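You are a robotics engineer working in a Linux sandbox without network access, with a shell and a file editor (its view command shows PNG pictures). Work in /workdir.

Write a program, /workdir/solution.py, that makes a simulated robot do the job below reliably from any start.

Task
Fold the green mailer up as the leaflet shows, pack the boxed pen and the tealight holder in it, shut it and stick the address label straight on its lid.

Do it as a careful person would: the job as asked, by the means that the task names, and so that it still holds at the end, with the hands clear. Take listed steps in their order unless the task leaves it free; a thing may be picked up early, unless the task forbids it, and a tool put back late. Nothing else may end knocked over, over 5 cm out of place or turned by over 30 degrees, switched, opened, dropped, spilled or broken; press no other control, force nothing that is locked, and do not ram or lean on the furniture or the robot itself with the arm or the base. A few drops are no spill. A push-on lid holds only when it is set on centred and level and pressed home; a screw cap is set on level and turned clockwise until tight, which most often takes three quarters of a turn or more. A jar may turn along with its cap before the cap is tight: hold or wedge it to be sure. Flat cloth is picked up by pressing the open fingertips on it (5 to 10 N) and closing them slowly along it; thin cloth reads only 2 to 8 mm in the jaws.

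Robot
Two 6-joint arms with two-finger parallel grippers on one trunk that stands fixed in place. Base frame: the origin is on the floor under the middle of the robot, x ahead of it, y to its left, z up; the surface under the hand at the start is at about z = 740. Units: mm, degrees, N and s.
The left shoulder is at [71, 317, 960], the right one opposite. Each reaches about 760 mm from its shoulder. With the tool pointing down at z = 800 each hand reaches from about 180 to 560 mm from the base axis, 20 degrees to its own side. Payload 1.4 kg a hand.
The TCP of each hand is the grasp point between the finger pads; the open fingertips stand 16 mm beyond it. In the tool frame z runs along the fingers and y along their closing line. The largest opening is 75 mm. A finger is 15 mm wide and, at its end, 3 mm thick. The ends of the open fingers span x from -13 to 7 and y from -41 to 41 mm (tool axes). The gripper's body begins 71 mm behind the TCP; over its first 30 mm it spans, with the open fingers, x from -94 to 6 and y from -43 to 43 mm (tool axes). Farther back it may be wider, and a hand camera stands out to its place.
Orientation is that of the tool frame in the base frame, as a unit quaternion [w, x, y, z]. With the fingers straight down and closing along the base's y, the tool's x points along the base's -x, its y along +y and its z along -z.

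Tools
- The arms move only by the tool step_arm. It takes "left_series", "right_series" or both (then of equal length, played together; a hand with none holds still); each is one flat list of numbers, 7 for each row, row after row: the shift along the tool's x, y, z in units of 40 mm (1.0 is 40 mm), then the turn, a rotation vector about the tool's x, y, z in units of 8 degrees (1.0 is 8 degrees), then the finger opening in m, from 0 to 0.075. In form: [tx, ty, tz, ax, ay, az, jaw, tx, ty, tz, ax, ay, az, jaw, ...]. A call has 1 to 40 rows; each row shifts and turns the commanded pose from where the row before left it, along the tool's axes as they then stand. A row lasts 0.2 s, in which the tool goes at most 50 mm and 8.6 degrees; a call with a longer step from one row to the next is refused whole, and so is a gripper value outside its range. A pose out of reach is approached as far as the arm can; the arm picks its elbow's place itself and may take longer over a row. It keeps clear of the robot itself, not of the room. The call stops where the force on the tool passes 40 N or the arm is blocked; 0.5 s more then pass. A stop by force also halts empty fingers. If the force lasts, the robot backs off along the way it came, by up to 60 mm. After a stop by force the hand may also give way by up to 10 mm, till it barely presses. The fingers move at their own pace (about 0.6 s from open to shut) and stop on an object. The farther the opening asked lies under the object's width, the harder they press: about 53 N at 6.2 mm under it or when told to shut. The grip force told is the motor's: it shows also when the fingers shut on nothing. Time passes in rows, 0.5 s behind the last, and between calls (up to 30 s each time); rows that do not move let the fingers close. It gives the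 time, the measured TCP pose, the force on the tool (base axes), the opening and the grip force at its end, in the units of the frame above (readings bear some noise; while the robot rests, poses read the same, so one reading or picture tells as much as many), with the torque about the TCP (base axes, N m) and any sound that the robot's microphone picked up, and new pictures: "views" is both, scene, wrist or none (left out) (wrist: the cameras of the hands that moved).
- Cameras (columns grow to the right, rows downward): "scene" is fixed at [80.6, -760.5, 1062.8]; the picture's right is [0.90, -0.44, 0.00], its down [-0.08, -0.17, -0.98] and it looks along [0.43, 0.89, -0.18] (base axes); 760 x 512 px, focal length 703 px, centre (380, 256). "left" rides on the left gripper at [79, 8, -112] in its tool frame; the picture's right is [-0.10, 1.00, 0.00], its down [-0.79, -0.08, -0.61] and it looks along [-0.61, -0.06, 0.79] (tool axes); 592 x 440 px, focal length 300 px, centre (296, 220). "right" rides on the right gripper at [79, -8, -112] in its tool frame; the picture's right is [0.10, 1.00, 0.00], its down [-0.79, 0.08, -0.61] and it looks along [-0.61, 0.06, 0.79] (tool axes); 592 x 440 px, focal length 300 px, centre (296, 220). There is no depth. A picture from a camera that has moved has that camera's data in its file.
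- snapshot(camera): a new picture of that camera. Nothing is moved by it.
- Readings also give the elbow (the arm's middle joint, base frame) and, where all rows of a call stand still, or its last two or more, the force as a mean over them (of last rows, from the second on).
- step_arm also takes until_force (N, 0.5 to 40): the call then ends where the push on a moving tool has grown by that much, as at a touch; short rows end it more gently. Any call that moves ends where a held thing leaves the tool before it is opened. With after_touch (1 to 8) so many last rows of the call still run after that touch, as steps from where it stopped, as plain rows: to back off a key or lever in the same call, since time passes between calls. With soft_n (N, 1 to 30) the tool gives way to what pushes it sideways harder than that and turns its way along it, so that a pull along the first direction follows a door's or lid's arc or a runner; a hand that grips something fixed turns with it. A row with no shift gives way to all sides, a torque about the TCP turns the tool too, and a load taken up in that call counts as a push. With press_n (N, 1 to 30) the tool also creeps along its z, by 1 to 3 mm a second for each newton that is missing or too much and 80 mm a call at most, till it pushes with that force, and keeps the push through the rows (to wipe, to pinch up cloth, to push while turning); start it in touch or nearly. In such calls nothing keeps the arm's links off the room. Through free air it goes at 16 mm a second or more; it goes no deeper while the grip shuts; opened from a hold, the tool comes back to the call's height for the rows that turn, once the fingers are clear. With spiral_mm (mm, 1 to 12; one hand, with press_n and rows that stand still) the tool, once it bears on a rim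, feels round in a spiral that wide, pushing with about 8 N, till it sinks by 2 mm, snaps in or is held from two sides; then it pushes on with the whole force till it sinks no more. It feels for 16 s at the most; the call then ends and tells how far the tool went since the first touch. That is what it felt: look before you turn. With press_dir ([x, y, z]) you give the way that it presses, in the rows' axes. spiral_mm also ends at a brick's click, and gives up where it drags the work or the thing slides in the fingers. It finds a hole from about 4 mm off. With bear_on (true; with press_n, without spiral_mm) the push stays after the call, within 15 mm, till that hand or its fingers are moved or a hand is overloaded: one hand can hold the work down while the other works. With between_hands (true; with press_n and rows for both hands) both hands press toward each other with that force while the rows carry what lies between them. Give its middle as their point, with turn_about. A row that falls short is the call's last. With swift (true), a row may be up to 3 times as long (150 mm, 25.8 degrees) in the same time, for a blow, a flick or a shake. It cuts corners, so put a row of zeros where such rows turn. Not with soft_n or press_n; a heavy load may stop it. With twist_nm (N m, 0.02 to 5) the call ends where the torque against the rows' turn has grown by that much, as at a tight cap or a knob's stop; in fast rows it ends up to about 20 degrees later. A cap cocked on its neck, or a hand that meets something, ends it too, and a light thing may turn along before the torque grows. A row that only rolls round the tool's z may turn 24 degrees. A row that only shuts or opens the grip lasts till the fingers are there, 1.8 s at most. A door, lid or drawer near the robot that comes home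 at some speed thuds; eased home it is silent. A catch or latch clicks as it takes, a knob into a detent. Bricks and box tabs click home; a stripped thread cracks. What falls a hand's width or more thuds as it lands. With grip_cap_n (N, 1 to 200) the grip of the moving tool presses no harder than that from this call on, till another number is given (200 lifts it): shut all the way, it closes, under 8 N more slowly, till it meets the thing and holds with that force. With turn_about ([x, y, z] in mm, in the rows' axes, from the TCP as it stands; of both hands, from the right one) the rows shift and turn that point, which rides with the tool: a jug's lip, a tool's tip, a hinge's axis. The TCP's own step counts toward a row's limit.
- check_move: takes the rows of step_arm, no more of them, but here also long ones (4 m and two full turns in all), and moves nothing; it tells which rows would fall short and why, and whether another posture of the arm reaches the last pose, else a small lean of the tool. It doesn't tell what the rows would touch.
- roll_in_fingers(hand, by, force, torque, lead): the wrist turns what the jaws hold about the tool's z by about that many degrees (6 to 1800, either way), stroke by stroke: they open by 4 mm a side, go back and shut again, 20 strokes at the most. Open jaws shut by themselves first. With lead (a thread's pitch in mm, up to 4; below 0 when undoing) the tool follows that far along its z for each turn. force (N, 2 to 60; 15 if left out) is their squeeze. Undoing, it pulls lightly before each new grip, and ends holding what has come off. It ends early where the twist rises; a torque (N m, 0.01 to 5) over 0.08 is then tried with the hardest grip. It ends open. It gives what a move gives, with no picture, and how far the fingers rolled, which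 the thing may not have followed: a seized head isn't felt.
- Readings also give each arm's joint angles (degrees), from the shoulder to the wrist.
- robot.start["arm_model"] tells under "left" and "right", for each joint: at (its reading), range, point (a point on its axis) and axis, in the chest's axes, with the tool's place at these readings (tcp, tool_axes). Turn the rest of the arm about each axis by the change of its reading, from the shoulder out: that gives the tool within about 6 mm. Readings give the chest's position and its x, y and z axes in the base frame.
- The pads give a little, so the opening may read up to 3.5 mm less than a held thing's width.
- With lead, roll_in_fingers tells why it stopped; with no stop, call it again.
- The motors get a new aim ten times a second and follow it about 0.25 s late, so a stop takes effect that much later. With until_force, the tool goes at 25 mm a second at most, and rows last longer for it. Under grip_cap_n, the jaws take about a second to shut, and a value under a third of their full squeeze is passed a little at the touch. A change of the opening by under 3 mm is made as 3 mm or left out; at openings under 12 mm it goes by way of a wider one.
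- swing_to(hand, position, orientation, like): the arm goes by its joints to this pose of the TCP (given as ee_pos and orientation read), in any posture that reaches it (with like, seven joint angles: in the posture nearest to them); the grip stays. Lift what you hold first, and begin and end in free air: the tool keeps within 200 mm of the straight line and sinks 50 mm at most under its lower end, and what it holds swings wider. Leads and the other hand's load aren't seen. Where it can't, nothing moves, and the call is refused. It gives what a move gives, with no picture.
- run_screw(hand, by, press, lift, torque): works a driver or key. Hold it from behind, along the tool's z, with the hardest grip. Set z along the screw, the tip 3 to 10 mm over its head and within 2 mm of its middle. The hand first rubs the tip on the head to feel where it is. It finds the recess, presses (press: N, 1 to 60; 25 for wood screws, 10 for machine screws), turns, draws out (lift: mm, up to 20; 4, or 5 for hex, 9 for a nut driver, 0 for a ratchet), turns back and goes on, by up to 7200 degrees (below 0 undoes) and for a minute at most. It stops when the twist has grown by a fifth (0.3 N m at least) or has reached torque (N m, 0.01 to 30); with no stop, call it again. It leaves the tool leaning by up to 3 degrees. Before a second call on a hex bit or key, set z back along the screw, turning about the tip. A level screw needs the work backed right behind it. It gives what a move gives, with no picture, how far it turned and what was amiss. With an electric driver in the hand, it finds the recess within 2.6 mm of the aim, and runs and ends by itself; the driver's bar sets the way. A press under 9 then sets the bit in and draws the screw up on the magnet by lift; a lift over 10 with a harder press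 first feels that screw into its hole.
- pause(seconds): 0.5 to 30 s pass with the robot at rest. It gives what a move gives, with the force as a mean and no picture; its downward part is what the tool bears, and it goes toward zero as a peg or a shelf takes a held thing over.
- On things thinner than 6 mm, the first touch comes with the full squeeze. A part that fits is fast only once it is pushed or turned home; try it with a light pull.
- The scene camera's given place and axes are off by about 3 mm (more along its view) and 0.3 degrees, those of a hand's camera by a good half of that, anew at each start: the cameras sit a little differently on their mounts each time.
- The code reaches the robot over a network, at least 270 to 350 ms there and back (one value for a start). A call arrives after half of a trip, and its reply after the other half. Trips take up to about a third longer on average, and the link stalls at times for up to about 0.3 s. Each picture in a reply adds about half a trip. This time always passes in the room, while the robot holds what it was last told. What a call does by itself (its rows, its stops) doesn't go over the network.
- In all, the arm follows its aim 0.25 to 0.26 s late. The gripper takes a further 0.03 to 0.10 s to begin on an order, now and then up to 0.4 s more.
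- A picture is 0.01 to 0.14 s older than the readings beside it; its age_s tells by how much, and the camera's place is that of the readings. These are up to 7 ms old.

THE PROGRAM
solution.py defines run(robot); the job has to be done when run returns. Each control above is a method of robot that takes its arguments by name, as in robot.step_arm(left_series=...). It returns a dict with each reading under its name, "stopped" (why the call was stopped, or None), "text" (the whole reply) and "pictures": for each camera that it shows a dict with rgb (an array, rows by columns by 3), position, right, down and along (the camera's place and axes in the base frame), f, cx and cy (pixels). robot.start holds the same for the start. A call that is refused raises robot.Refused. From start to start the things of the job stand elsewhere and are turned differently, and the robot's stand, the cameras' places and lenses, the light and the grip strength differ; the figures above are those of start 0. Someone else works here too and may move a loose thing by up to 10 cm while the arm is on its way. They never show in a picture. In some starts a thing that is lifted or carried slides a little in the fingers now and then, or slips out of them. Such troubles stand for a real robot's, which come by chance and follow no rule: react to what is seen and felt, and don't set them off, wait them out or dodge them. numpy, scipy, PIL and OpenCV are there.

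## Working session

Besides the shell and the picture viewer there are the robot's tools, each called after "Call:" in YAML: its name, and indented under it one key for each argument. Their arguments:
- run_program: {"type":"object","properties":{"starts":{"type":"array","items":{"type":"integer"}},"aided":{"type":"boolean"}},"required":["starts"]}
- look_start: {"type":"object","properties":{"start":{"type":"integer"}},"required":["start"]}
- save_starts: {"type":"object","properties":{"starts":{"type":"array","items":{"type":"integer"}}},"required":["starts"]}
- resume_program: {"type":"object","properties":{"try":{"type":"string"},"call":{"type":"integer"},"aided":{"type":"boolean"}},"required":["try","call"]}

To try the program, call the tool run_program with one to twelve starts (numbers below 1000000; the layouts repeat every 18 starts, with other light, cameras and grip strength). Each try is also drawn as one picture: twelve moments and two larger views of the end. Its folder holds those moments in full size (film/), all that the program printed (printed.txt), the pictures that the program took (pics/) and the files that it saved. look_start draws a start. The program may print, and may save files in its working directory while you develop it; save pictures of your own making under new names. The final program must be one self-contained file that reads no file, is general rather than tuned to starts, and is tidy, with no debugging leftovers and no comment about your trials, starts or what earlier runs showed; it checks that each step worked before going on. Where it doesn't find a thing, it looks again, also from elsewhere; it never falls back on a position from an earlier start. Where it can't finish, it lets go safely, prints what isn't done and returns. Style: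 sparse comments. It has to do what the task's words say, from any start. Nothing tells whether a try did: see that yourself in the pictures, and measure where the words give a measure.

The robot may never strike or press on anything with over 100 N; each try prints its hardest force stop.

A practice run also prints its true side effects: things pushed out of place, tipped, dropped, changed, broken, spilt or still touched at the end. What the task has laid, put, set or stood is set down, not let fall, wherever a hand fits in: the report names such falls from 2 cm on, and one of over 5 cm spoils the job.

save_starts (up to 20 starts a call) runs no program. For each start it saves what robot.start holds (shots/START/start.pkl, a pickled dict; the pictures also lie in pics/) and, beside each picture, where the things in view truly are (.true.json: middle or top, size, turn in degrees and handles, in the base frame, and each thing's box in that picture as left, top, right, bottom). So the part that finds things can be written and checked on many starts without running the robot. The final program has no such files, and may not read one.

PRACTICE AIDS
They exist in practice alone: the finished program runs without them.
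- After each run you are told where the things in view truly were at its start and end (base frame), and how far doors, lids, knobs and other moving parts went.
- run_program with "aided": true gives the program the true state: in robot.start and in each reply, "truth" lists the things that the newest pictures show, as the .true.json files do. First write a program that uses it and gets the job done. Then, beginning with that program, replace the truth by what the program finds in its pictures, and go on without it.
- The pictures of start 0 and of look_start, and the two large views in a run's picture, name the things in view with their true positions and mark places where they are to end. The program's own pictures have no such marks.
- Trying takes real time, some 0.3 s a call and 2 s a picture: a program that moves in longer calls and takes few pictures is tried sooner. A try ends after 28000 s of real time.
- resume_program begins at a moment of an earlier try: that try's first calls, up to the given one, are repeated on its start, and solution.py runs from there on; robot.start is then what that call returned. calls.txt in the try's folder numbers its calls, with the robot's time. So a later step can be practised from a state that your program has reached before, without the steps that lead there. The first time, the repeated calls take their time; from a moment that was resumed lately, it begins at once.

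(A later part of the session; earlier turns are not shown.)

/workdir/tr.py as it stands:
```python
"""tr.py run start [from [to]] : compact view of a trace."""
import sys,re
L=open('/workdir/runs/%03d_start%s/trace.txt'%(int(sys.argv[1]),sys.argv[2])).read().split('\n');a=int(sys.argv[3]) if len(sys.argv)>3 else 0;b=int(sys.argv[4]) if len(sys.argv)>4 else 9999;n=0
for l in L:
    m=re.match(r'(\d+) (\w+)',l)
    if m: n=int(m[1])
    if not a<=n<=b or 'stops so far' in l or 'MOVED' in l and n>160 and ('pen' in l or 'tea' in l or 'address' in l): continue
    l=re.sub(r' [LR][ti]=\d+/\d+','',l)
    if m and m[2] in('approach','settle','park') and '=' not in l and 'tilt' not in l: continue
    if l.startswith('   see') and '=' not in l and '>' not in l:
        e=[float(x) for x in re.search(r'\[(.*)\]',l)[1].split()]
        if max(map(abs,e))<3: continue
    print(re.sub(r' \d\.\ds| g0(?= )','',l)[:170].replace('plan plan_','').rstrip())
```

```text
truly, parts that move: green mailer front wall turns from 90 (shut) to 0 (open) degrees: 0 at the start, 0 to 151.7 on the way, 89.2 at the end; green mailer left front ear turns from 90 (shut) to 0 (open) degrees: -0 at the start, -36.5 to 172 on the way, 89.5 at the end; green mailer left inner wall turns from 90 (shut) to 0 (open) degrees: 0 at the start, 0 to 111.1 on the way, 98.4 at the end; green mailer left wall top turns from 90 (shut) to 0 (open) degrees: 0 at the start, 0 to 99.5 on the way, 80.9 at the end; green mailer left back ear turns from 90 (shut) to 0 (open) degrees: 0 at the start, -35.2 to 170.6 on the way, 89.5 at the end; green mailer left outer wall turns from 90 (shut) to 0 (open) degrees: -0 at the start, -0.2 to 90.4 on the way, 89.7 at the end; green mailer right front ear turns from 90 (shut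) to 0 (open) degrees: -0 at the start, -37.2 to 172 on the way, 89.5 at the end; green mailer left lid wing turns from 90 (shut) to 0 (open) degrees: 0 at the start, 0 to 172 on the way, 103.1 at the end
calls 27 58 87 124 159 183 196 233 270 271

start 117: the program ran to its end; ended at 948 s after 307 calls; force stops 0; side effects: none; picture: runs/102_start117/film.png
truly, at the start (base frame, mm): green mailer middle [417.0, -16.0, 741.0], turned -117.0 degrees; boxed pen middle [621.0, 412.0, 758.0], turned -131.0 degrees; green mailer inside top [421.0, -18.0, 743.0], turned -117.0 degrees; tealight holder middle [541.0, 458.0, 759.0], turned -133.0 degrees; address label middle [436.0, -338.0, 815.0], turned -69.0 degrees; label feeder middle [474.0, -324.0, 777.0], turned -69.0 degrees; green mailer right inner wall middle [321.0, -201.0, 741.0], turned to 0.0 degrees (shut 90.0, open 0.0); green mailer right wall top middle [339.0, -168.0, 741.0], turned to 0.0 degrees (shut 90.0, open 0.0); green mailer right outer wall middle [356.0, -134.0, 741.0], turned to -0.0 degrees (shut 90.0, open 0.0); green mailer right back ear middle [443.0, -166.0, 741.0], turned to 0.0 degrees (shut 90.0, open 0.0); green mailer right lid wing middle [530.0, -202.0, 741.0], turned to 0.0 degrees (shut 90.0, open 0.0); green mailer right front ear middle [280.0, -82.0, 741.0], turned to -0.0 degrees (shut 90.0, open 0.0); order board middle [584.0, 446.0, 744.0], turned -133.0 degrees
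truly, at the end (base frame, mm): green mailer middle [418.0, 43.0, 741.0], turned -83.0 degrees; address label middle [415.0, 23.0, 810.0], turned -85.0 degrees; label feeder middle [474.0, -324.0, 777.0], turned -69.0 degrees; green mailer left wall top middle [406.0, 138.0, 811.0], turned to 83.9 degrees (shut 90.0, open 0.0); green mailer left outer wall middle [406.0, 141.0, 776.0], turned to 89.6 degrees (shut 90.0, open 0.0); green mailer left inner wall middle [407.0, 134.0, 777.0], turned to 95.5 degrees (shut 90.0, open 0.0); green mailer left lid wing middle [409.0, 124.0, 783.0], turned to 103.2 degrees (shut 90.0, open 0.0); green mailer right wall top middle [430.0, -51.0, 811.0], turned to 84.1 degrees (shut 90.0, open 0.0); green mailer lid middle [418.0, 43.0, 808.0], turned to 91.2 degrees (shut 90.0, open 0.0); green mailer front wall middle [359.0, 36.0, 776.0], turned to 89.3 degrees (shut 90.0, open 0.0); green mailer tuck flap middle [362.0, 37.0, 775.0], turned to 88.4 degrees (shut 90.0, open 0.0); green mailer right outer wall middle [430.0, -54.0, 776.0], turned to 89.6 degrees (shut 90.0, open 0.0); green mailer right inner wall middle [429.0, -47.0, 777.0], turned to 95.3 degrees (shut 90.0, open 0.0); order board middle [584.0, 446.0, 744.0], turned -133.0 degrees; green mailer back wall middle [476.0, 51.0, 776.0], turned to 91.1 degrees (shut 90.0, open 0.0)
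truly, parts that move: green mailer right inner wall turns from 90 (shut) to 0 (open) degrees: 0 at the start, 0 to 105.8 on the way, 95.3 at the end; green mailer right wall top turns from 90 (shut) to 0 (open) degrees: 0 at the start, 0 to 98.8 on the way, 84.1 at the end; green mailer right outer wall turns from 90 (shut) to 0 (open) degrees: -0 at the start, -0.2 to 90.4 on the way, 89.6 at the end; green mailer right back ear turns from 90 (shut) to 0 (open) degrees: 0 at the start, -37.3 to 172 on the way, 89.5 at the end; green mailer right lid wing turns from 90 (shut) to 0 (open) degrees: 0 at the start, -2.9 to 172 on the way, 92.5 at the end; green mailer right front ear turns from 90 (shut) to 0 (open) degrees: -0 at the start, -45.3 to 172 on the way, 89.5 at the end; green mailer back wall turns from 90 (shut) to 0 (open) degrees: -0 at the start, -0.1 to 144 on the way, 91.1 at the end; green mailer front wall turns from 90 (shut) to 0 (open) degrees: 0 at the start, 0 to 154.4 on the way, 89.3 at the end
calls 26 91 120 165 201 224 240 277 306 307
```

```bash
cd /workdir && cp -r src old/src_run102 && ls && wc -l src/*
```

```text
build.py
crop.py
dry.py
exp
mont.py
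old
pics
runs
sees.py
sheet.py
shots
solution.py
src
start0
tmp
tr.py
   126 src/00_head.py
   148 src/10_kin.py
   109 src/20_card.py
   316 src/30_sight.py
    85 src/34_desk.py
    86 src/36_things.py
   301 src/40_rig.py
    95 src/45_plan.py
   105 src/50_look.py
   107 src/55_move.py
   185 src/60_walls.py
   190 src/65_sides.py
   148 src/70_pack.py
   162 src/75_shut.py
   175 src/80_label.py
    55 src/90_run.py
  2393 total
```

```bash
cd /workdir && python3 tr.py 102 113 90 165 | cut -c1-220
```

```text
90 turn_wall:1639 L e 3,-19,-1 F -7,-2,21 g2 dM -1,-25,-8 Lbe=-38 back=142
91 raise_back:1651 L e -1,-3,-1 F -1,-4,1 g2 dM -1,-7,-2 tilt 1 Lbe=-12 back=74
   see raise_back:1652 err [-6.6  5.7 -0.3]
   plan plan:1481 left 18.1 507,-26,-72 way 0
   plan plan:1482 left 13.7 473,60,-85 way 0
   plan plan:1481 right 34.1 433,46,-75 way 0
   plan plan:1482 right 46.5 467,74,-82 way 0
92 carry:1470 L e -1,0,-1 F -1,-4,1 g2 dM 77,-7,-7
   see carry:1472 err [-6.   6.1 -0.4] L>4,-3,0
93 let_go:1055 L e 0,-1,2 F 1,10,-2 g30 dM 6,-6,0 back=69
   see raise_back:1655 err [-6.8  5.6 -0.5]
== raise the back wall done: call 93 t 317
   plan plan:1481 left 7.9 508,-22,-72 way 0
   plan plan:1482 left 13.6 474,60,-85 way 0
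   plan plan:1481 right 64.4 427,40,-75 way 0
   plan plan:1482 right 46.7 467,74,-82 way 0
   see approach:1372 err [-6.   6.  -0.3]
95 take_ear:1602 R e 0,-3,-3 F 1,1,13 dM 6,-6,0
   see approach:1372 err [-5.6  5.2 -0.3]
97 take_ear:1610 L e 1,-2,1 F -5,0,0 g50 dM 6,-5,0
98 take_ear:1611 L e -7,-2,-8 F -6,-1,1 g50 dM 6,-5,0 Lfe=38
99 take_ear:1612 L e 0,0,2 F 4,3,-1 g50 dM 6,-5,0 Lfe=14
   see take_ear:1613 err [-5.   5.8 -0.3]
   see approach:1372 err [-3.8  5.9 -0.2]
101 take_ear:1616 L e 1,-1,0 F -1,1,3 g30 dM 4,-6,0
103 take_ear:1618 L e 1,0,0 F -1,1,-1 g30 dM 4,-6,0
104 take_ear:1619 L e 0,0,-2 F -2,-2,-4 g30 dM 4,-6,0 Lfe=38
105 take_ear:1620 L e 0,0,0 F 1,0,1 g2 dM 4,-6,0 Lfe=40
106 take_ear:1623 R e -1,-1,-1 F 1,1,-2 dM 4,-6,0
   plan turn_wall:1637 left 14.0 466,60,-85 way 0
108 turn_wall:1639 L e 4,3,3 F 1,-2,3 g2 dM -16,25,-11 tilt 2 Lbe=-8 back=65 Lfe=16 front=53
109 turn_wall:1639 L e 2,1,0 F 1,1,2 g2 dM -19,5,-12 tilt 1 Lfe=-11 front=88
110 turn_wall:1639 L e 6,3,-1 F 3,-1,6 g2 dM 5,4,0 tilt 1 Lbe=-4 Lo=1 Lfe=-8 front=128
   see raise_front:1669 err [-3.3  6.6  0. ] Rfe=-8/0 L>-10,-3,0
113 approach:1371 R e -1,-2,-1 F -1,1,0 dM 3,-6,0 tilt 1
   see approach:1372 err [-3.2  6.5  0.2] Rfe=-8/0
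114 raise_front:1673 R e 5,-1,-9 F 0,-4,10 dM 6,-3,2 Lfe=-7 front=131
115 let_go:1055 L e 0,0,0 F 3,-7,1 g35 dM 6,-3,2 Lfe=-4 front=136 Rfe=-2
116 press:1177 R e 6,-9,-10 F 3,-10,16 dM 6,-3,3 Lfe=-10 front=142 Rfe=-9
117 press:1177 R e 6,-12,-6 F 3,-10,20 dM 6,-3,3 Lfe=-18 front=145 Rfe=-17
118 press:1177 R e 5,-14,-1 F 3,-8,21 dM 6,-3,3 Lfe=-25 front=148 Rfe=-24
119 press:1177 R e 5,-15,3 F 3,-7,25 dM 6,-3,3 Lfe=-30 front=149 Rfe=-29
120 press:1177 R e 4,-17,6 F 2,-3,28 dM 6,-3,3 Lfe=-37 front=151 Rfe=-37
121 raise_front:1679 R e 1,-1,-2 F -2,3,-1 dM 15,-1,4 Lo=0 back=63 Lfe=-19 front=89 Rfe=-19
   see raise_front:1681 err [-4.2  6.7 -0.4] R>-1,-14,0
== raise the front wall done: call 122 t 400
   plan plan:1481 left 15.0 420,33,-88 way 0
   plan plan:1481 right 59.4 306,107,-65 way 1
   see approach:1372 err [-3.9  6.5 -0.6]
125 take_hold:1456 L e 0,0,1 F -1,-1,0 g35 dM 4,-6,1
126 take_hold:1457 L e 0,0,-1 F -1,-1,0 g2 dM 4,-6,1
   see take_hold:1458 err [-4.1  6.3 -0.4]
127 carry:1470 L e -1,1,-1 F 2,2,2 g2 dM -63,-32,-9
   see carry:1472 err [-3.6  6.3 -0.3]
128 arrange:1493 L e -1,0,-1 F 0,0,0 g35 dM 4,-6,0
129 arrange:1494 L e 0,-1,0 F 0,0,-1 g35 dM 4,-6,0
   see arrange:1495 err [-3.2  6.4 -0.4]
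   see approach:1372 err [-2.9  6.7 -0.4]
132 take_hold:1456 R e 1,-1,-1 F 1,7,-2 g40 dM 3,-7,0
133 take_hold:1457 R e 0,-3,1 F 0,-2,1 g2 dM 7,-5,-1 back=73
   see take_hold:1458 err [-2.8  6.1  0.2]
134 first_side:1846 R e 2,0,-4 F 1,6,4 g2 dM 4,-5,0 tilt 1 back=84 Ro=1
   see first_side:1848 err [-2.6  4.8 -0.4]
135 approach:1371 L e -1,1,-2 F 0,-1,0 dM 3,-5,0 tilt 1
   see approach:1372 err [-2.3  4.1 -0.5]
136 push_ears:1786 L e 0,-1,-1 F 1,-8,2 dM 2,-4,0 tilt 1
137 push_ears:1787 L e -1,12,10 F -1,-2,0 dM 3,-3,-2 tilt 1 Lbe=168
138 push_ears:1788 L e 0,0,-1 F -1,2,-3 dM 3,-3,-1 tilt 1 Lbe=86
   see push_ears:1789 err [-2.8  4.2 -0.3] Rt=-4/0
139 approach:1371 L e -1,1,0 F 0,1,0 dM 2,-4,0 tilt 1
   see approach:1372 err [-2.   3.5 -0.1] Rt=-4/0
140 push_ears:1786 L e -1,-3,0 F 0,1,2 dM 2,-3,0 tilt 1
141 push_ears:1787 L e 5,-19,-5 F -1,2,-1 dM -1,-5,2 tilt 1 Lfe=171 front=81
142 push_ears:1788 L e 0,0,0 F 1,2,-2 dM 0,-5,1 tilt 1 Lfe=89
   see push_ears:1789 err [-2.6  4.3  0.4] Rt=-4/0 L>-1,7,0
143 first_side:1850 L e 0,-1,-1 F -1,1,3 dM 3,-3,0 tilt 1
144 first_side:1851 L e 0,1,1 F 0,0,-2 dM 5,-2,-1 tilt 1 front=89
145 approach:1371 L e -1,1,1 F 1,-2,2 g8 dM 5,-2,-1 tilt 1
   see approach:1372 err [-2.4  4.  -0.1] Rt=-5/0 L>2,-9,0
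146 roll_side:1797 R e 2,-1,-3 F 0,-1,1 g2 dM 0,-4,-1 tilt 5 back=78
147 roll_side:1798 L e -8,3,-1 F -3,1,0 g8 dM 3,-8,-1 tilt 5
148 roll_side:1799 R e 5,-1,-4 F 3,5,8 g2 dM 2,-6,-1 tilt 2 Lt=4 Li=3 Lo=4 back=80
   see roll_side:1801 err [-2.3  2.1  0.2] Lt=-2/4 Rt=-4/1 L>-4,-3,0 R>-4,1,0
149 roll_side:1803 L e -5,5,2 F 0,-4,1 g20 dM 4,-2,-1 tilt 2 Lt=18 Li=14 Lo=18
150 roll_side:1803 L e 2,1,1 F -3,6,-2 g42 dM 3,-2,0 tilt 2 Lt=17 Li=8 Lo=57
151 roll_side:1803 L e 0,1,-1 F -3,-2,-1 g72 dM 3,-2,0 tilt 2 Lbe=90 Lt=33 Li=13 Lo=90
152 roll_side:1809 R e 2,0,-4 F 0,4,8 g2 dM 3,-2,0 tilt 2 back=89
153 roll_side:1803 L e 9,-9,-8 F -2,0,3 g66 dM 2,-2,0 tilt 2 Lt=95 Li=11
154 roll_side:1803 L e -1,-5,-6 F -3,-3,4 g37 dM 3,-2,-1 Lt=99 Li=47
155 latch:1819 L e 9,3,9 F -4,-2,0 g18 dM 6,-4,-2 Lbe=92 Lt=73 Li=98 Lfe=92
156 latch:1820 L e 6,4,9 F -2,-2,1 g14 dM 7,-4,-2 Lt=69 Li=106
  ! 157 heard: click, click
157 latch:1823 L e 3,3,0 F -2,-4,20 g11 dM 6,-4,-2 Lbe=90 Lt=80 Li=100 Lfe=90
158 latch:1824 L e 0,2,0 F 1,1,0 g16 dM 6,-4,-1
   see latch:1827 err [-2.5  2.4 -0.4] Rt=-4/1 L>-2,-7,0
159 let_go:1055 R e 1,-1,-1 F -1,-3,-2 g35 dM 1,-2,-1
160 let_go:1055 L e -1,1,-1 F 0,1,-2 g30 dM 0,-1,-2 Ro=0
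== fold the first side wall done: call 160 t 529
   see approach:1372 err [-2.2  3.1 -0.4] Rt=-4/1
163 take_hold:1456 L e -1,-1,0 F 1,1,2 g35 dM 2,-3,0
164 take_hold:1457 L e -2,-2,-1 F 1,1,-1 g9 dM 2,-2,0
   see take_hold:1458 err [-2.   2.7 -0.5] Rt=-3/1
   plan second_side:1867 right 25.2 413,133,-82 way 0
165 carry:1470 L e -2,-2,-1 F 1,-1,2 g9 dM -10,99,14
   see carry:1472 err [-2.3  3.5 -0.5] Rt=-3/1
```

```bash
cd /workdir && python3 tr.py 102 113 165 300 | cut -c1-220
```

```text
165 carry:1470 L e -2,-2,-1 F 1,-1,2 g9 dM -10,99,14
   see carry:1472 err [-2.3  3.5 -0.5] Rt=-3/1
166 second_side:1868 L e -1,-3,-2 F 3,-2,16 g9 dM 2,-4,0
   see approach:1372 err [-2.6  3.5  0.6]
168 push_ears:1786 R e 1,-1,0 F 0,6,0 dM 3,-3,-1
169 push_ears:1787 R e 0,13,14 F 4,-5,3 dM 4,-2,0 Rbe=170 Rw=-1
170 push_ears:1788 R e 0,-1,-2 F 1,-1,-1 dM 4,-2,0 Rbe=87
   see approach:1372 err [-3.3  4.8 -0.2]
172 push_ears:1786 R e 2,-2,0 F 2,-1,1 dM 3,-5,0
  ! 173 the right forearm leant on something, up to 5 N
173 push_ears:1787 R e 0,-11,0 F 5,-4,2 dM 4,-2,0 Rfe=172
174 push_ears:1788 R e 2,-2,-1 F 0,3,-2 dM 3,-2,0 Rfe=89 Rw=1
   see push_ears:1789 err [-1.9  4.4 -0.2]
   see approach:1372 err [-1.7  3.5 -0.2]
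176 roll_side:1797 L e -3,-4,-3 F 2,1,-2 g9 dM -2,0,0 tilt 5
177 roll_side:1798 R e 7,1,-2 F 3,-4,1 g8 dM -1,2,0 tilt 5
178 roll_side:1799 L e -5,-3,-2 F -4,-4,15 g9 dM 1,2,0 Ro=7 Rt=4 Ri=3
   see roll_side:1801 err [-2.8  3.8 -0.1] Rt=-2/4 L>6,2,0 R>7,1,0
179 roll_side:1803 R e 5,5,2 F 2,3,0 g20 dM 3,-4,0 Ro=24 Rt=13 Ri=13
180 roll_side:1803 R e -2,0,1 F 1,3,-3 g42 dM 3,-4,0 Ro=64 Rt=7 Ri=6
181 roll_side:1803 R e 0,-2,0 F 4,-2,3 g72 dM 3,-4,0 Ro=90 Rbe=90 Rt=30 Ri=13
182 roll_side:1809 L e -1,-1,-2 F 0,0,12 g9 dM 4,-4,0
183 roll_side:1803 R e -8,-12,-10 F 1,-3,3 g66 dM 4,-4,0 Rt=94 Ri=11
184 roll_side:1803 R e 0,-8,-5 F 1,-2,3 g38 dM 4,-3,0 Rt=99 Ri=45
185 let_go:1055 L e -1,1,0 F 0,0,-2 g30 dM 4,-3,0
187 latch:1819 R e -17,11,21 F -2,0,1 g18 dM 16,10,1 tilt 3 Rt=78 Ri=91
188 latch:1820 R e -18,11,21 F -3,4,-1 g16 dM 16,10,1 tilt 3 Rt=75 Ri=96
189 latch:1823 R e -12,3,0 F 5,-6,20 g13 dM 13,7,0 Rt=69 Ri=107
190 latch:1823 R e -7,-1,-8 F -1,-1,26 g12 dM 12,8,0
191 latch:1823 R e -4,-1,-9 F -1,-1,32 g10 dM 11,8,1 tilt 1 Ri=108
  ! 192 stopped in row 2 (right hand): the force on the tool passed its limit at 40 N (the readings are from after the stop); the commande FL [0.9, 0.1, 0.2] FR [0.2, 1.1
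192 latch:1824 R e 0,0,0 F -1,0,2 g8 dM 12,9,1 tilt 1 back=87 front=87 Rt=71
TROUBLE @192 stopped in row 2 (right hand): the force on the tool passed  second_side:1874 latch:1824 move:1169 play:1021
  ! 193 heard: click, click
193 let_go:1055 R e 6,-8,-13 F -3,3,-2 g34 dM 6,-2,1 front=89 Rt=80
195 review:1383 L e -1,1,-1 F 2,0,0 dM 6,-2,1
196 review:1383 L e 0,-1,0 F 1,-2,0 dM 6,-2,1
197 review:1383 L e 1,1,1 F 0,2,0 dM 6,-2,1 Ri=98
199 review:1383 R e 0,-2,-3 F 2,-3,-2 dM 6,-2,1
200 review:1383 R e 0,0,-2 F 0,-2,-2 dM 6,-2,1
201 review:1383 R e -1,-1,-1 F 0,0,0 dM 6,-2,1
   see review:1387 err [-0.9  4.2  0.4]
   see review:1387 err [-0.9  4.4  0.5]
   see approach:1372 err [-1.4  3.6  0.5]
205 take_hold:1456 L e 1,-2,-1 F 0,0,1 g35 dM 1,-4,-1
206 take_hold:1457 L e -1,-2,-1 F 0,1,0 g9 dM 1,-3,-1 back=89
   see take_hold:1458 err [-1.4  3.6  0.4] Rbe=84/89
   plan second_side:1867 right 24.9 413,133,-82 way 0
207 second_side:1868 L e -1,-3,-2 F 0,-2,16 g9 dM 1,-4,0
   see approach:1372 err [-2.4  3.9  0.4] Rbe=84/89
209 roll_side:1797 L e -2,-4,-3 F 1,-1,-1 g9 dM -2,-2,0 tilt 5
210 roll_side:1798 R e 1,0,-2 F 1,6,-2 g8 dM -2,-2,0 tilt 5
211 roll_side:1799 L e -3,-2,-2 F 0,-1,14 g9 dM 1,-1,0
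   see roll_side:1801 err [-1.9  3.3  0.4] Rbe=84/89
212 roll_side:1803 R e -4,2,5 F -1,5,-2 g20 dM 2,-3,0
213 roll_side:1803 R e -6,-3,0 F 0,1,0 g42 dM 2,-3,0
214 roll_side:1803 R e -5,-9,-8 F 3,-6,2 g72 dM 2,-3,0
215 roll_side:1809 L e -1,-2,-2 F 0,-2,14 g9 dM 2,-3,0
216 roll_side:1803 R e -3,-20,-24 F 1,-2,1 g66 dM 2,-3,0
217 roll_side:1803 R e 1,-15,-19 F 5,-5,1 g39 dM 2,-3,0
218 let_go:1055 L e 0,0,1 F 0,0,-1 g30 dM 2,-3,0 Li=98
220 latch:1819 R e -5,7,11 F -6,5,-2 g16 dM 1,3,1
221 latch:1820 R e -10,10,16 F -2,2,1 g9 dM 3,4,2 tilt 2
222 latch:1823 R e -9,7,4 F 4,-6,21 g10 dM 3,4,1
  ! 223 stopped in row 3 (right hand): the arm was blocked; the commanded pose is now the measured one FL [0.1, -0.7, 0.5] FR [0.5, 0.7, 3.4]
223 latch:1823 R e 0,0,0 F -1,1,3 g9 dM 5,6,1 tilt 1
224 latch:1824 R e 1,2,0 F 1,1,1 g16 dM 2,1,0 Rt=82 Ri=97
   see latch:1829 err [-1.7  3.9  0.4] Rbe=84/89 L>5,-1,0 R>4,-1,0
225 latch:1819 R e -1,1,1 F -4,2,-1 g14 dM 1,-3,1
226 latch:1820 R e -3,2,3 F -2,1,0 g12 dM 2,-2,2 tilt 1
227 latch:1823 R e -2,-5,-7 F -1,2,23 g12 dM 1,-3,2 Rt=94 Ri=86
  ! 228 stopped in row 3 (right hand): the held thing left the tool;
  ! 229 stopped in row 4 (right hand): the arm was blocked (hand on something outside); the commanded pose is now the measured one FL [-0.2, -0.3, 0.9] FR [1.7, 1.8, 0.8]
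229 latch:1823 R e 0,0,0 F -1,2,1 g12 dM 1,-3,2
230 latch:1824 R e 0,1,-1 F -2,1,1 g16 dM -1,-4,3 tilt 1
   see latch:1829 err [-0.8  3.6  0.1] Rbe=84/89 L>-3,12,0
231 latch:1819 R e -2,-1,-1 F -1,0,-1 g16 dM -3,-4,3
232 latch:1820 R e -9,1,5 F -1,1,0 g9 dM -2,1,3 tilt 2
233 latch:1823 R e -9,-5,-8 F 1,-1,24 g9 dM -2,2,2
234 latch:1823 R e -4,-8,-14 F -2,2,31 g9 dM -3,2,3 tilt 1
235 latch:1823 R e -7,-1,-2 F -1,0,8 g9 dM -4,3,3 tilt 1 Rt=92 Ri=87
236 latch:1824 R e -37,43,132 F -1,0,-1 g16 dM 49,66,7 Rt=90
   see latch:1829 err [-1.   3.4 -0.3] Rbe=84/89 L>44,-43,0 R>57,-75,0
237 latch:1819 R e -30,47,189 F 0,0,-1 g16 dM 2,-3,0 tilt 2
238 latch:1820 R e -30,46,191 F -1,2,0 dM 2,-3,0 tilt 2
239 latch:1823 R e -14,16,37 F -2,2,0 dM 2,-3,0
240 latch:1823 R e -9,-2,-11 F 2,-3,3 dM 4,-20,2
241 latch:1823 R e -7,-2,-11 F -4,5,5 dM 4,-21,2
242 latch:1824 R e -29,44,172 F -1,1,-2 g16 dM 10,-23,5
   see latch:1829 err [-2.5  4.5 -0.6] Rbe=84/89 L>-29,14,0 R>-16,-5,0
TROUBLE @242 the tabs of the right wall did not click home second_side:1874 latch:1831
243 let_go:1055 R e -21,35,157 F -3,7,2 g41 dM 2,-5,1
245 review:1383 L e -1,0,-1 F 0,1,1 dM 2,-5,1
246 review:1383 L e 0,-1,0 F 0,0,0 dM 2,-5,1
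247 review:1383 L e 0,0,3 F -1,-1,1 dM 2,-5,1
249 review:1383 R e -1,1,7 F 0,-2,0 dM 2,-5,1
250 review:1383 R e 0,1,2 F 1,-2,0 dM 2,-5,1
251 review:1383 R e 0,2,1 F -1,1,0 dM 2,-5,1
   see review:1387 10.3s err [-2.1  4.6 -0.2] Rbe=83/89
   see review:1387 err [-2.   4.8 -0.1] Rbe=97/89 Rfe=84/89
   see approach:1372 err [-2.1  3.9 -0.2] Rbe=97/89 Rfe=85/89
255 take_hold:1456 L e 0,-1,0 F 1,1,0 g35 dM 2,-4,0
256 take_hold:1457 L e -2,-2,-2 F 0,0,0 g9 dM 1,-3,0 Lt=81
   see take_hold:1458 err [-1.4  4.3 -0.4] Rbe=97/89 Rfe=85/89
   plan second_side:1867 right 25.2 413,133,-82 way 0
257 carry:1470 L e -2,-1,-1 F -1,0,2 g9 dM -55,-74,-16
   see carry:1472 err [-0.9  4.2 -0.3] Rbe=97/89
258 second_side:1868 L e -1,-3,-3 F 3,-1,13 g9 dM 0,-4,-1
   see approach:1372 err [-2.8  4.4  0.5] Rbe=97/89
260 roll_side:1797 L e -3,-4,-2 F 2,1,-1 g9 dM -2,0,-1 tilt 5
261 roll_side:1798 R e -1,0,0 F 1,1,2 g8 dM -2,0,-1 tilt 5
262 roll_side:1799 L e -2,-3,-2 F -1,-3,14 g9 dM 1,-1,0
   see roll_side:1801 err [-1.7  4.3 -0.2] Rbe=97/89
263 roll_side:1803 R e -5,2,5 F 0,2,-1 g20 dM 2,-4,0
264 roll_side:1803 R e -6,-2,3 F -1,7,-2 g42 dM 2,-4,0
265 roll_side:1803 R e -6,-7,-6 F 3,-4,1 g72 dM 2,-4,0
266 roll_side:1809 L e -1,-2,-2 F 0,-2,11 g9 dM 2,-4,0
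267 roll_side:1803 R e -4,-18,-21 F 1,-1,2 g66 dM 2,-4,0
268 roll_side:1803 R e 2,-13,-17 F 4,-4,3 g39 dM 2,-3,0
269 let_go:1055 L e -1,1,0 F 1,1,-2 g30 dM 2,-4,0
271 latch:1819 R e -6,7,13 F -1,1,1 g16 dM 2,2,0
272 latch:1820 R e -9,11,19 F 0,0,1 g10 dM 3,3,1 tilt 2 Ri=89
273 latch:1823 R e -9,8,7 F 2,-3,21 g10 dM 3,3,1
274 latch:1823 R e -3,4,-5 F 2,-6,28 g10 dM 3,3,1
  ! 275 stopped in row 2 (right hand): the arm was blocked; the commanded pose is now the measured one FL [-0.2, -0.2, -0.3] FR [1.2, 1.5, 1.2]
275 latch:1823 R e 0,0,0 F -1,1,1 g9 dM 5,4,1 tilt 1
276 latch:1824 R e -1,5,-1 F -1,1,3 g16 dM 4,3,-1
   see latch:1829 err [-1.7  3.4  0.5] Rbe=97/89 Rfe=85/90 L>6,-4,0 R>6,-2,0
277 latch:1819 R e -1,0,0 F -1,1,-2 g16 dM 0,-3,1
278 latch:1820 R e -3,2,0 F -1,1,0 g12 dM 1,-2,2
279 latch:1823 R e -2,-2,-7 F 0,-1,23 g12 dM 0,-3,1 Rt=94 Ri=86
280 latch:1823 R e 3,-6,-14 F -2,-1,30 g12 dM 0,-3,2
  ! 281 stopped in row 2 (right hand): the arm was blocked (hand on something outside); the commanded pose is now the measured one FL [-1.4, 0.5, 0.8] FR [0.1, -0.1, 1.1]
281 latch:1823 R e 0,0,0 F 0,0,1 g12 dM -1,-3,2
282 latch:1824 R e -1,1,-2 F -2,2,1 g16 dM -1,-3,3
   see latch:1829 err [-1.5  3.8 -0. ] Rbe=97/89 L>-2,12,0
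283 latch:1819 R e 0,-1,-2 F -4,2,-1 g16 dM -3,-4,2
284 latch:1820 R e -7,2,5 F -1,0,1 g10 dM -2,0,3 tilt 2
285 latch:1823 R e -6,-5,-8 F 0,0,22 g10 dM -3,1,2
286 latch:1823 R e -3,-9,-15 F -2,2,30 g9 dM -5,1,3
  ! 287 stopped in row 2 (right hand): the arm was blocked; the commanded pose is now the measured one FL [0.4, -1.5, -0.8] FR [-0.8, -1.7, 4.8]
287 latch:1823 R e 0,0,0 F 2,-1,5 g9 dM -6,1,4 tilt 2
288 latch:1824 R e -3,0,-2 F -2,2,2 g16 dM -5,-2,4 tilt 1 Rt=92
   see latch:1829 err [-1.   3.1 -0.3] Rbe=97/89 L>-1,19,0
289 latch:1819 R e 0,1,-1 F 1,-3,-1 g16 dM -2,-4,2
290 latch:1820 R e -7,3,2 F 0,2,2 g10 dM -1,0,2 tilt 1 Ri=88
291 latch:1823 R e -6,-4,-8 F 0,1,22 g10 dM -2,0,1
292 latch:1823 R e -3,-8,-14 F -2,1,31 g10 dM -3,1,2 tilt 1
  ! 293 stopped in row 2 (right hand): the arm was blocked; the commanded pose is now the measured one FL [-0.1, -0.5, -0.5] FR [-1.2, -2.0, 2.9]
293 latch:1823 R e 0,0,0 F 2,-2,3 g10 dM -5,1,3 tilt 2
294 latch:1824 R e -1,1,-2 F -1,1,2 g16 dM -4,-4,3
   see latch:1829 err [-0.9  3.3  0. ] Rbe=97/89 L>-2,17,0
TROUBLE @294 the tabs of the right wall did not click home second_side:1874 latch:1831
295 let_go:1055 R e 4,-7,-15 F -2,2,0 g41 dM -2,-15,3
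297 review:1383 L e 0,1,1 F -1,0,1 dM -2,-15,3
298 review:1383 L e 1,-1,-2 F 1,-2,0 dM -2,-15,3
299 review:1383 L e 0,0,0 F 1,3,2 dM -2,-15,3
```

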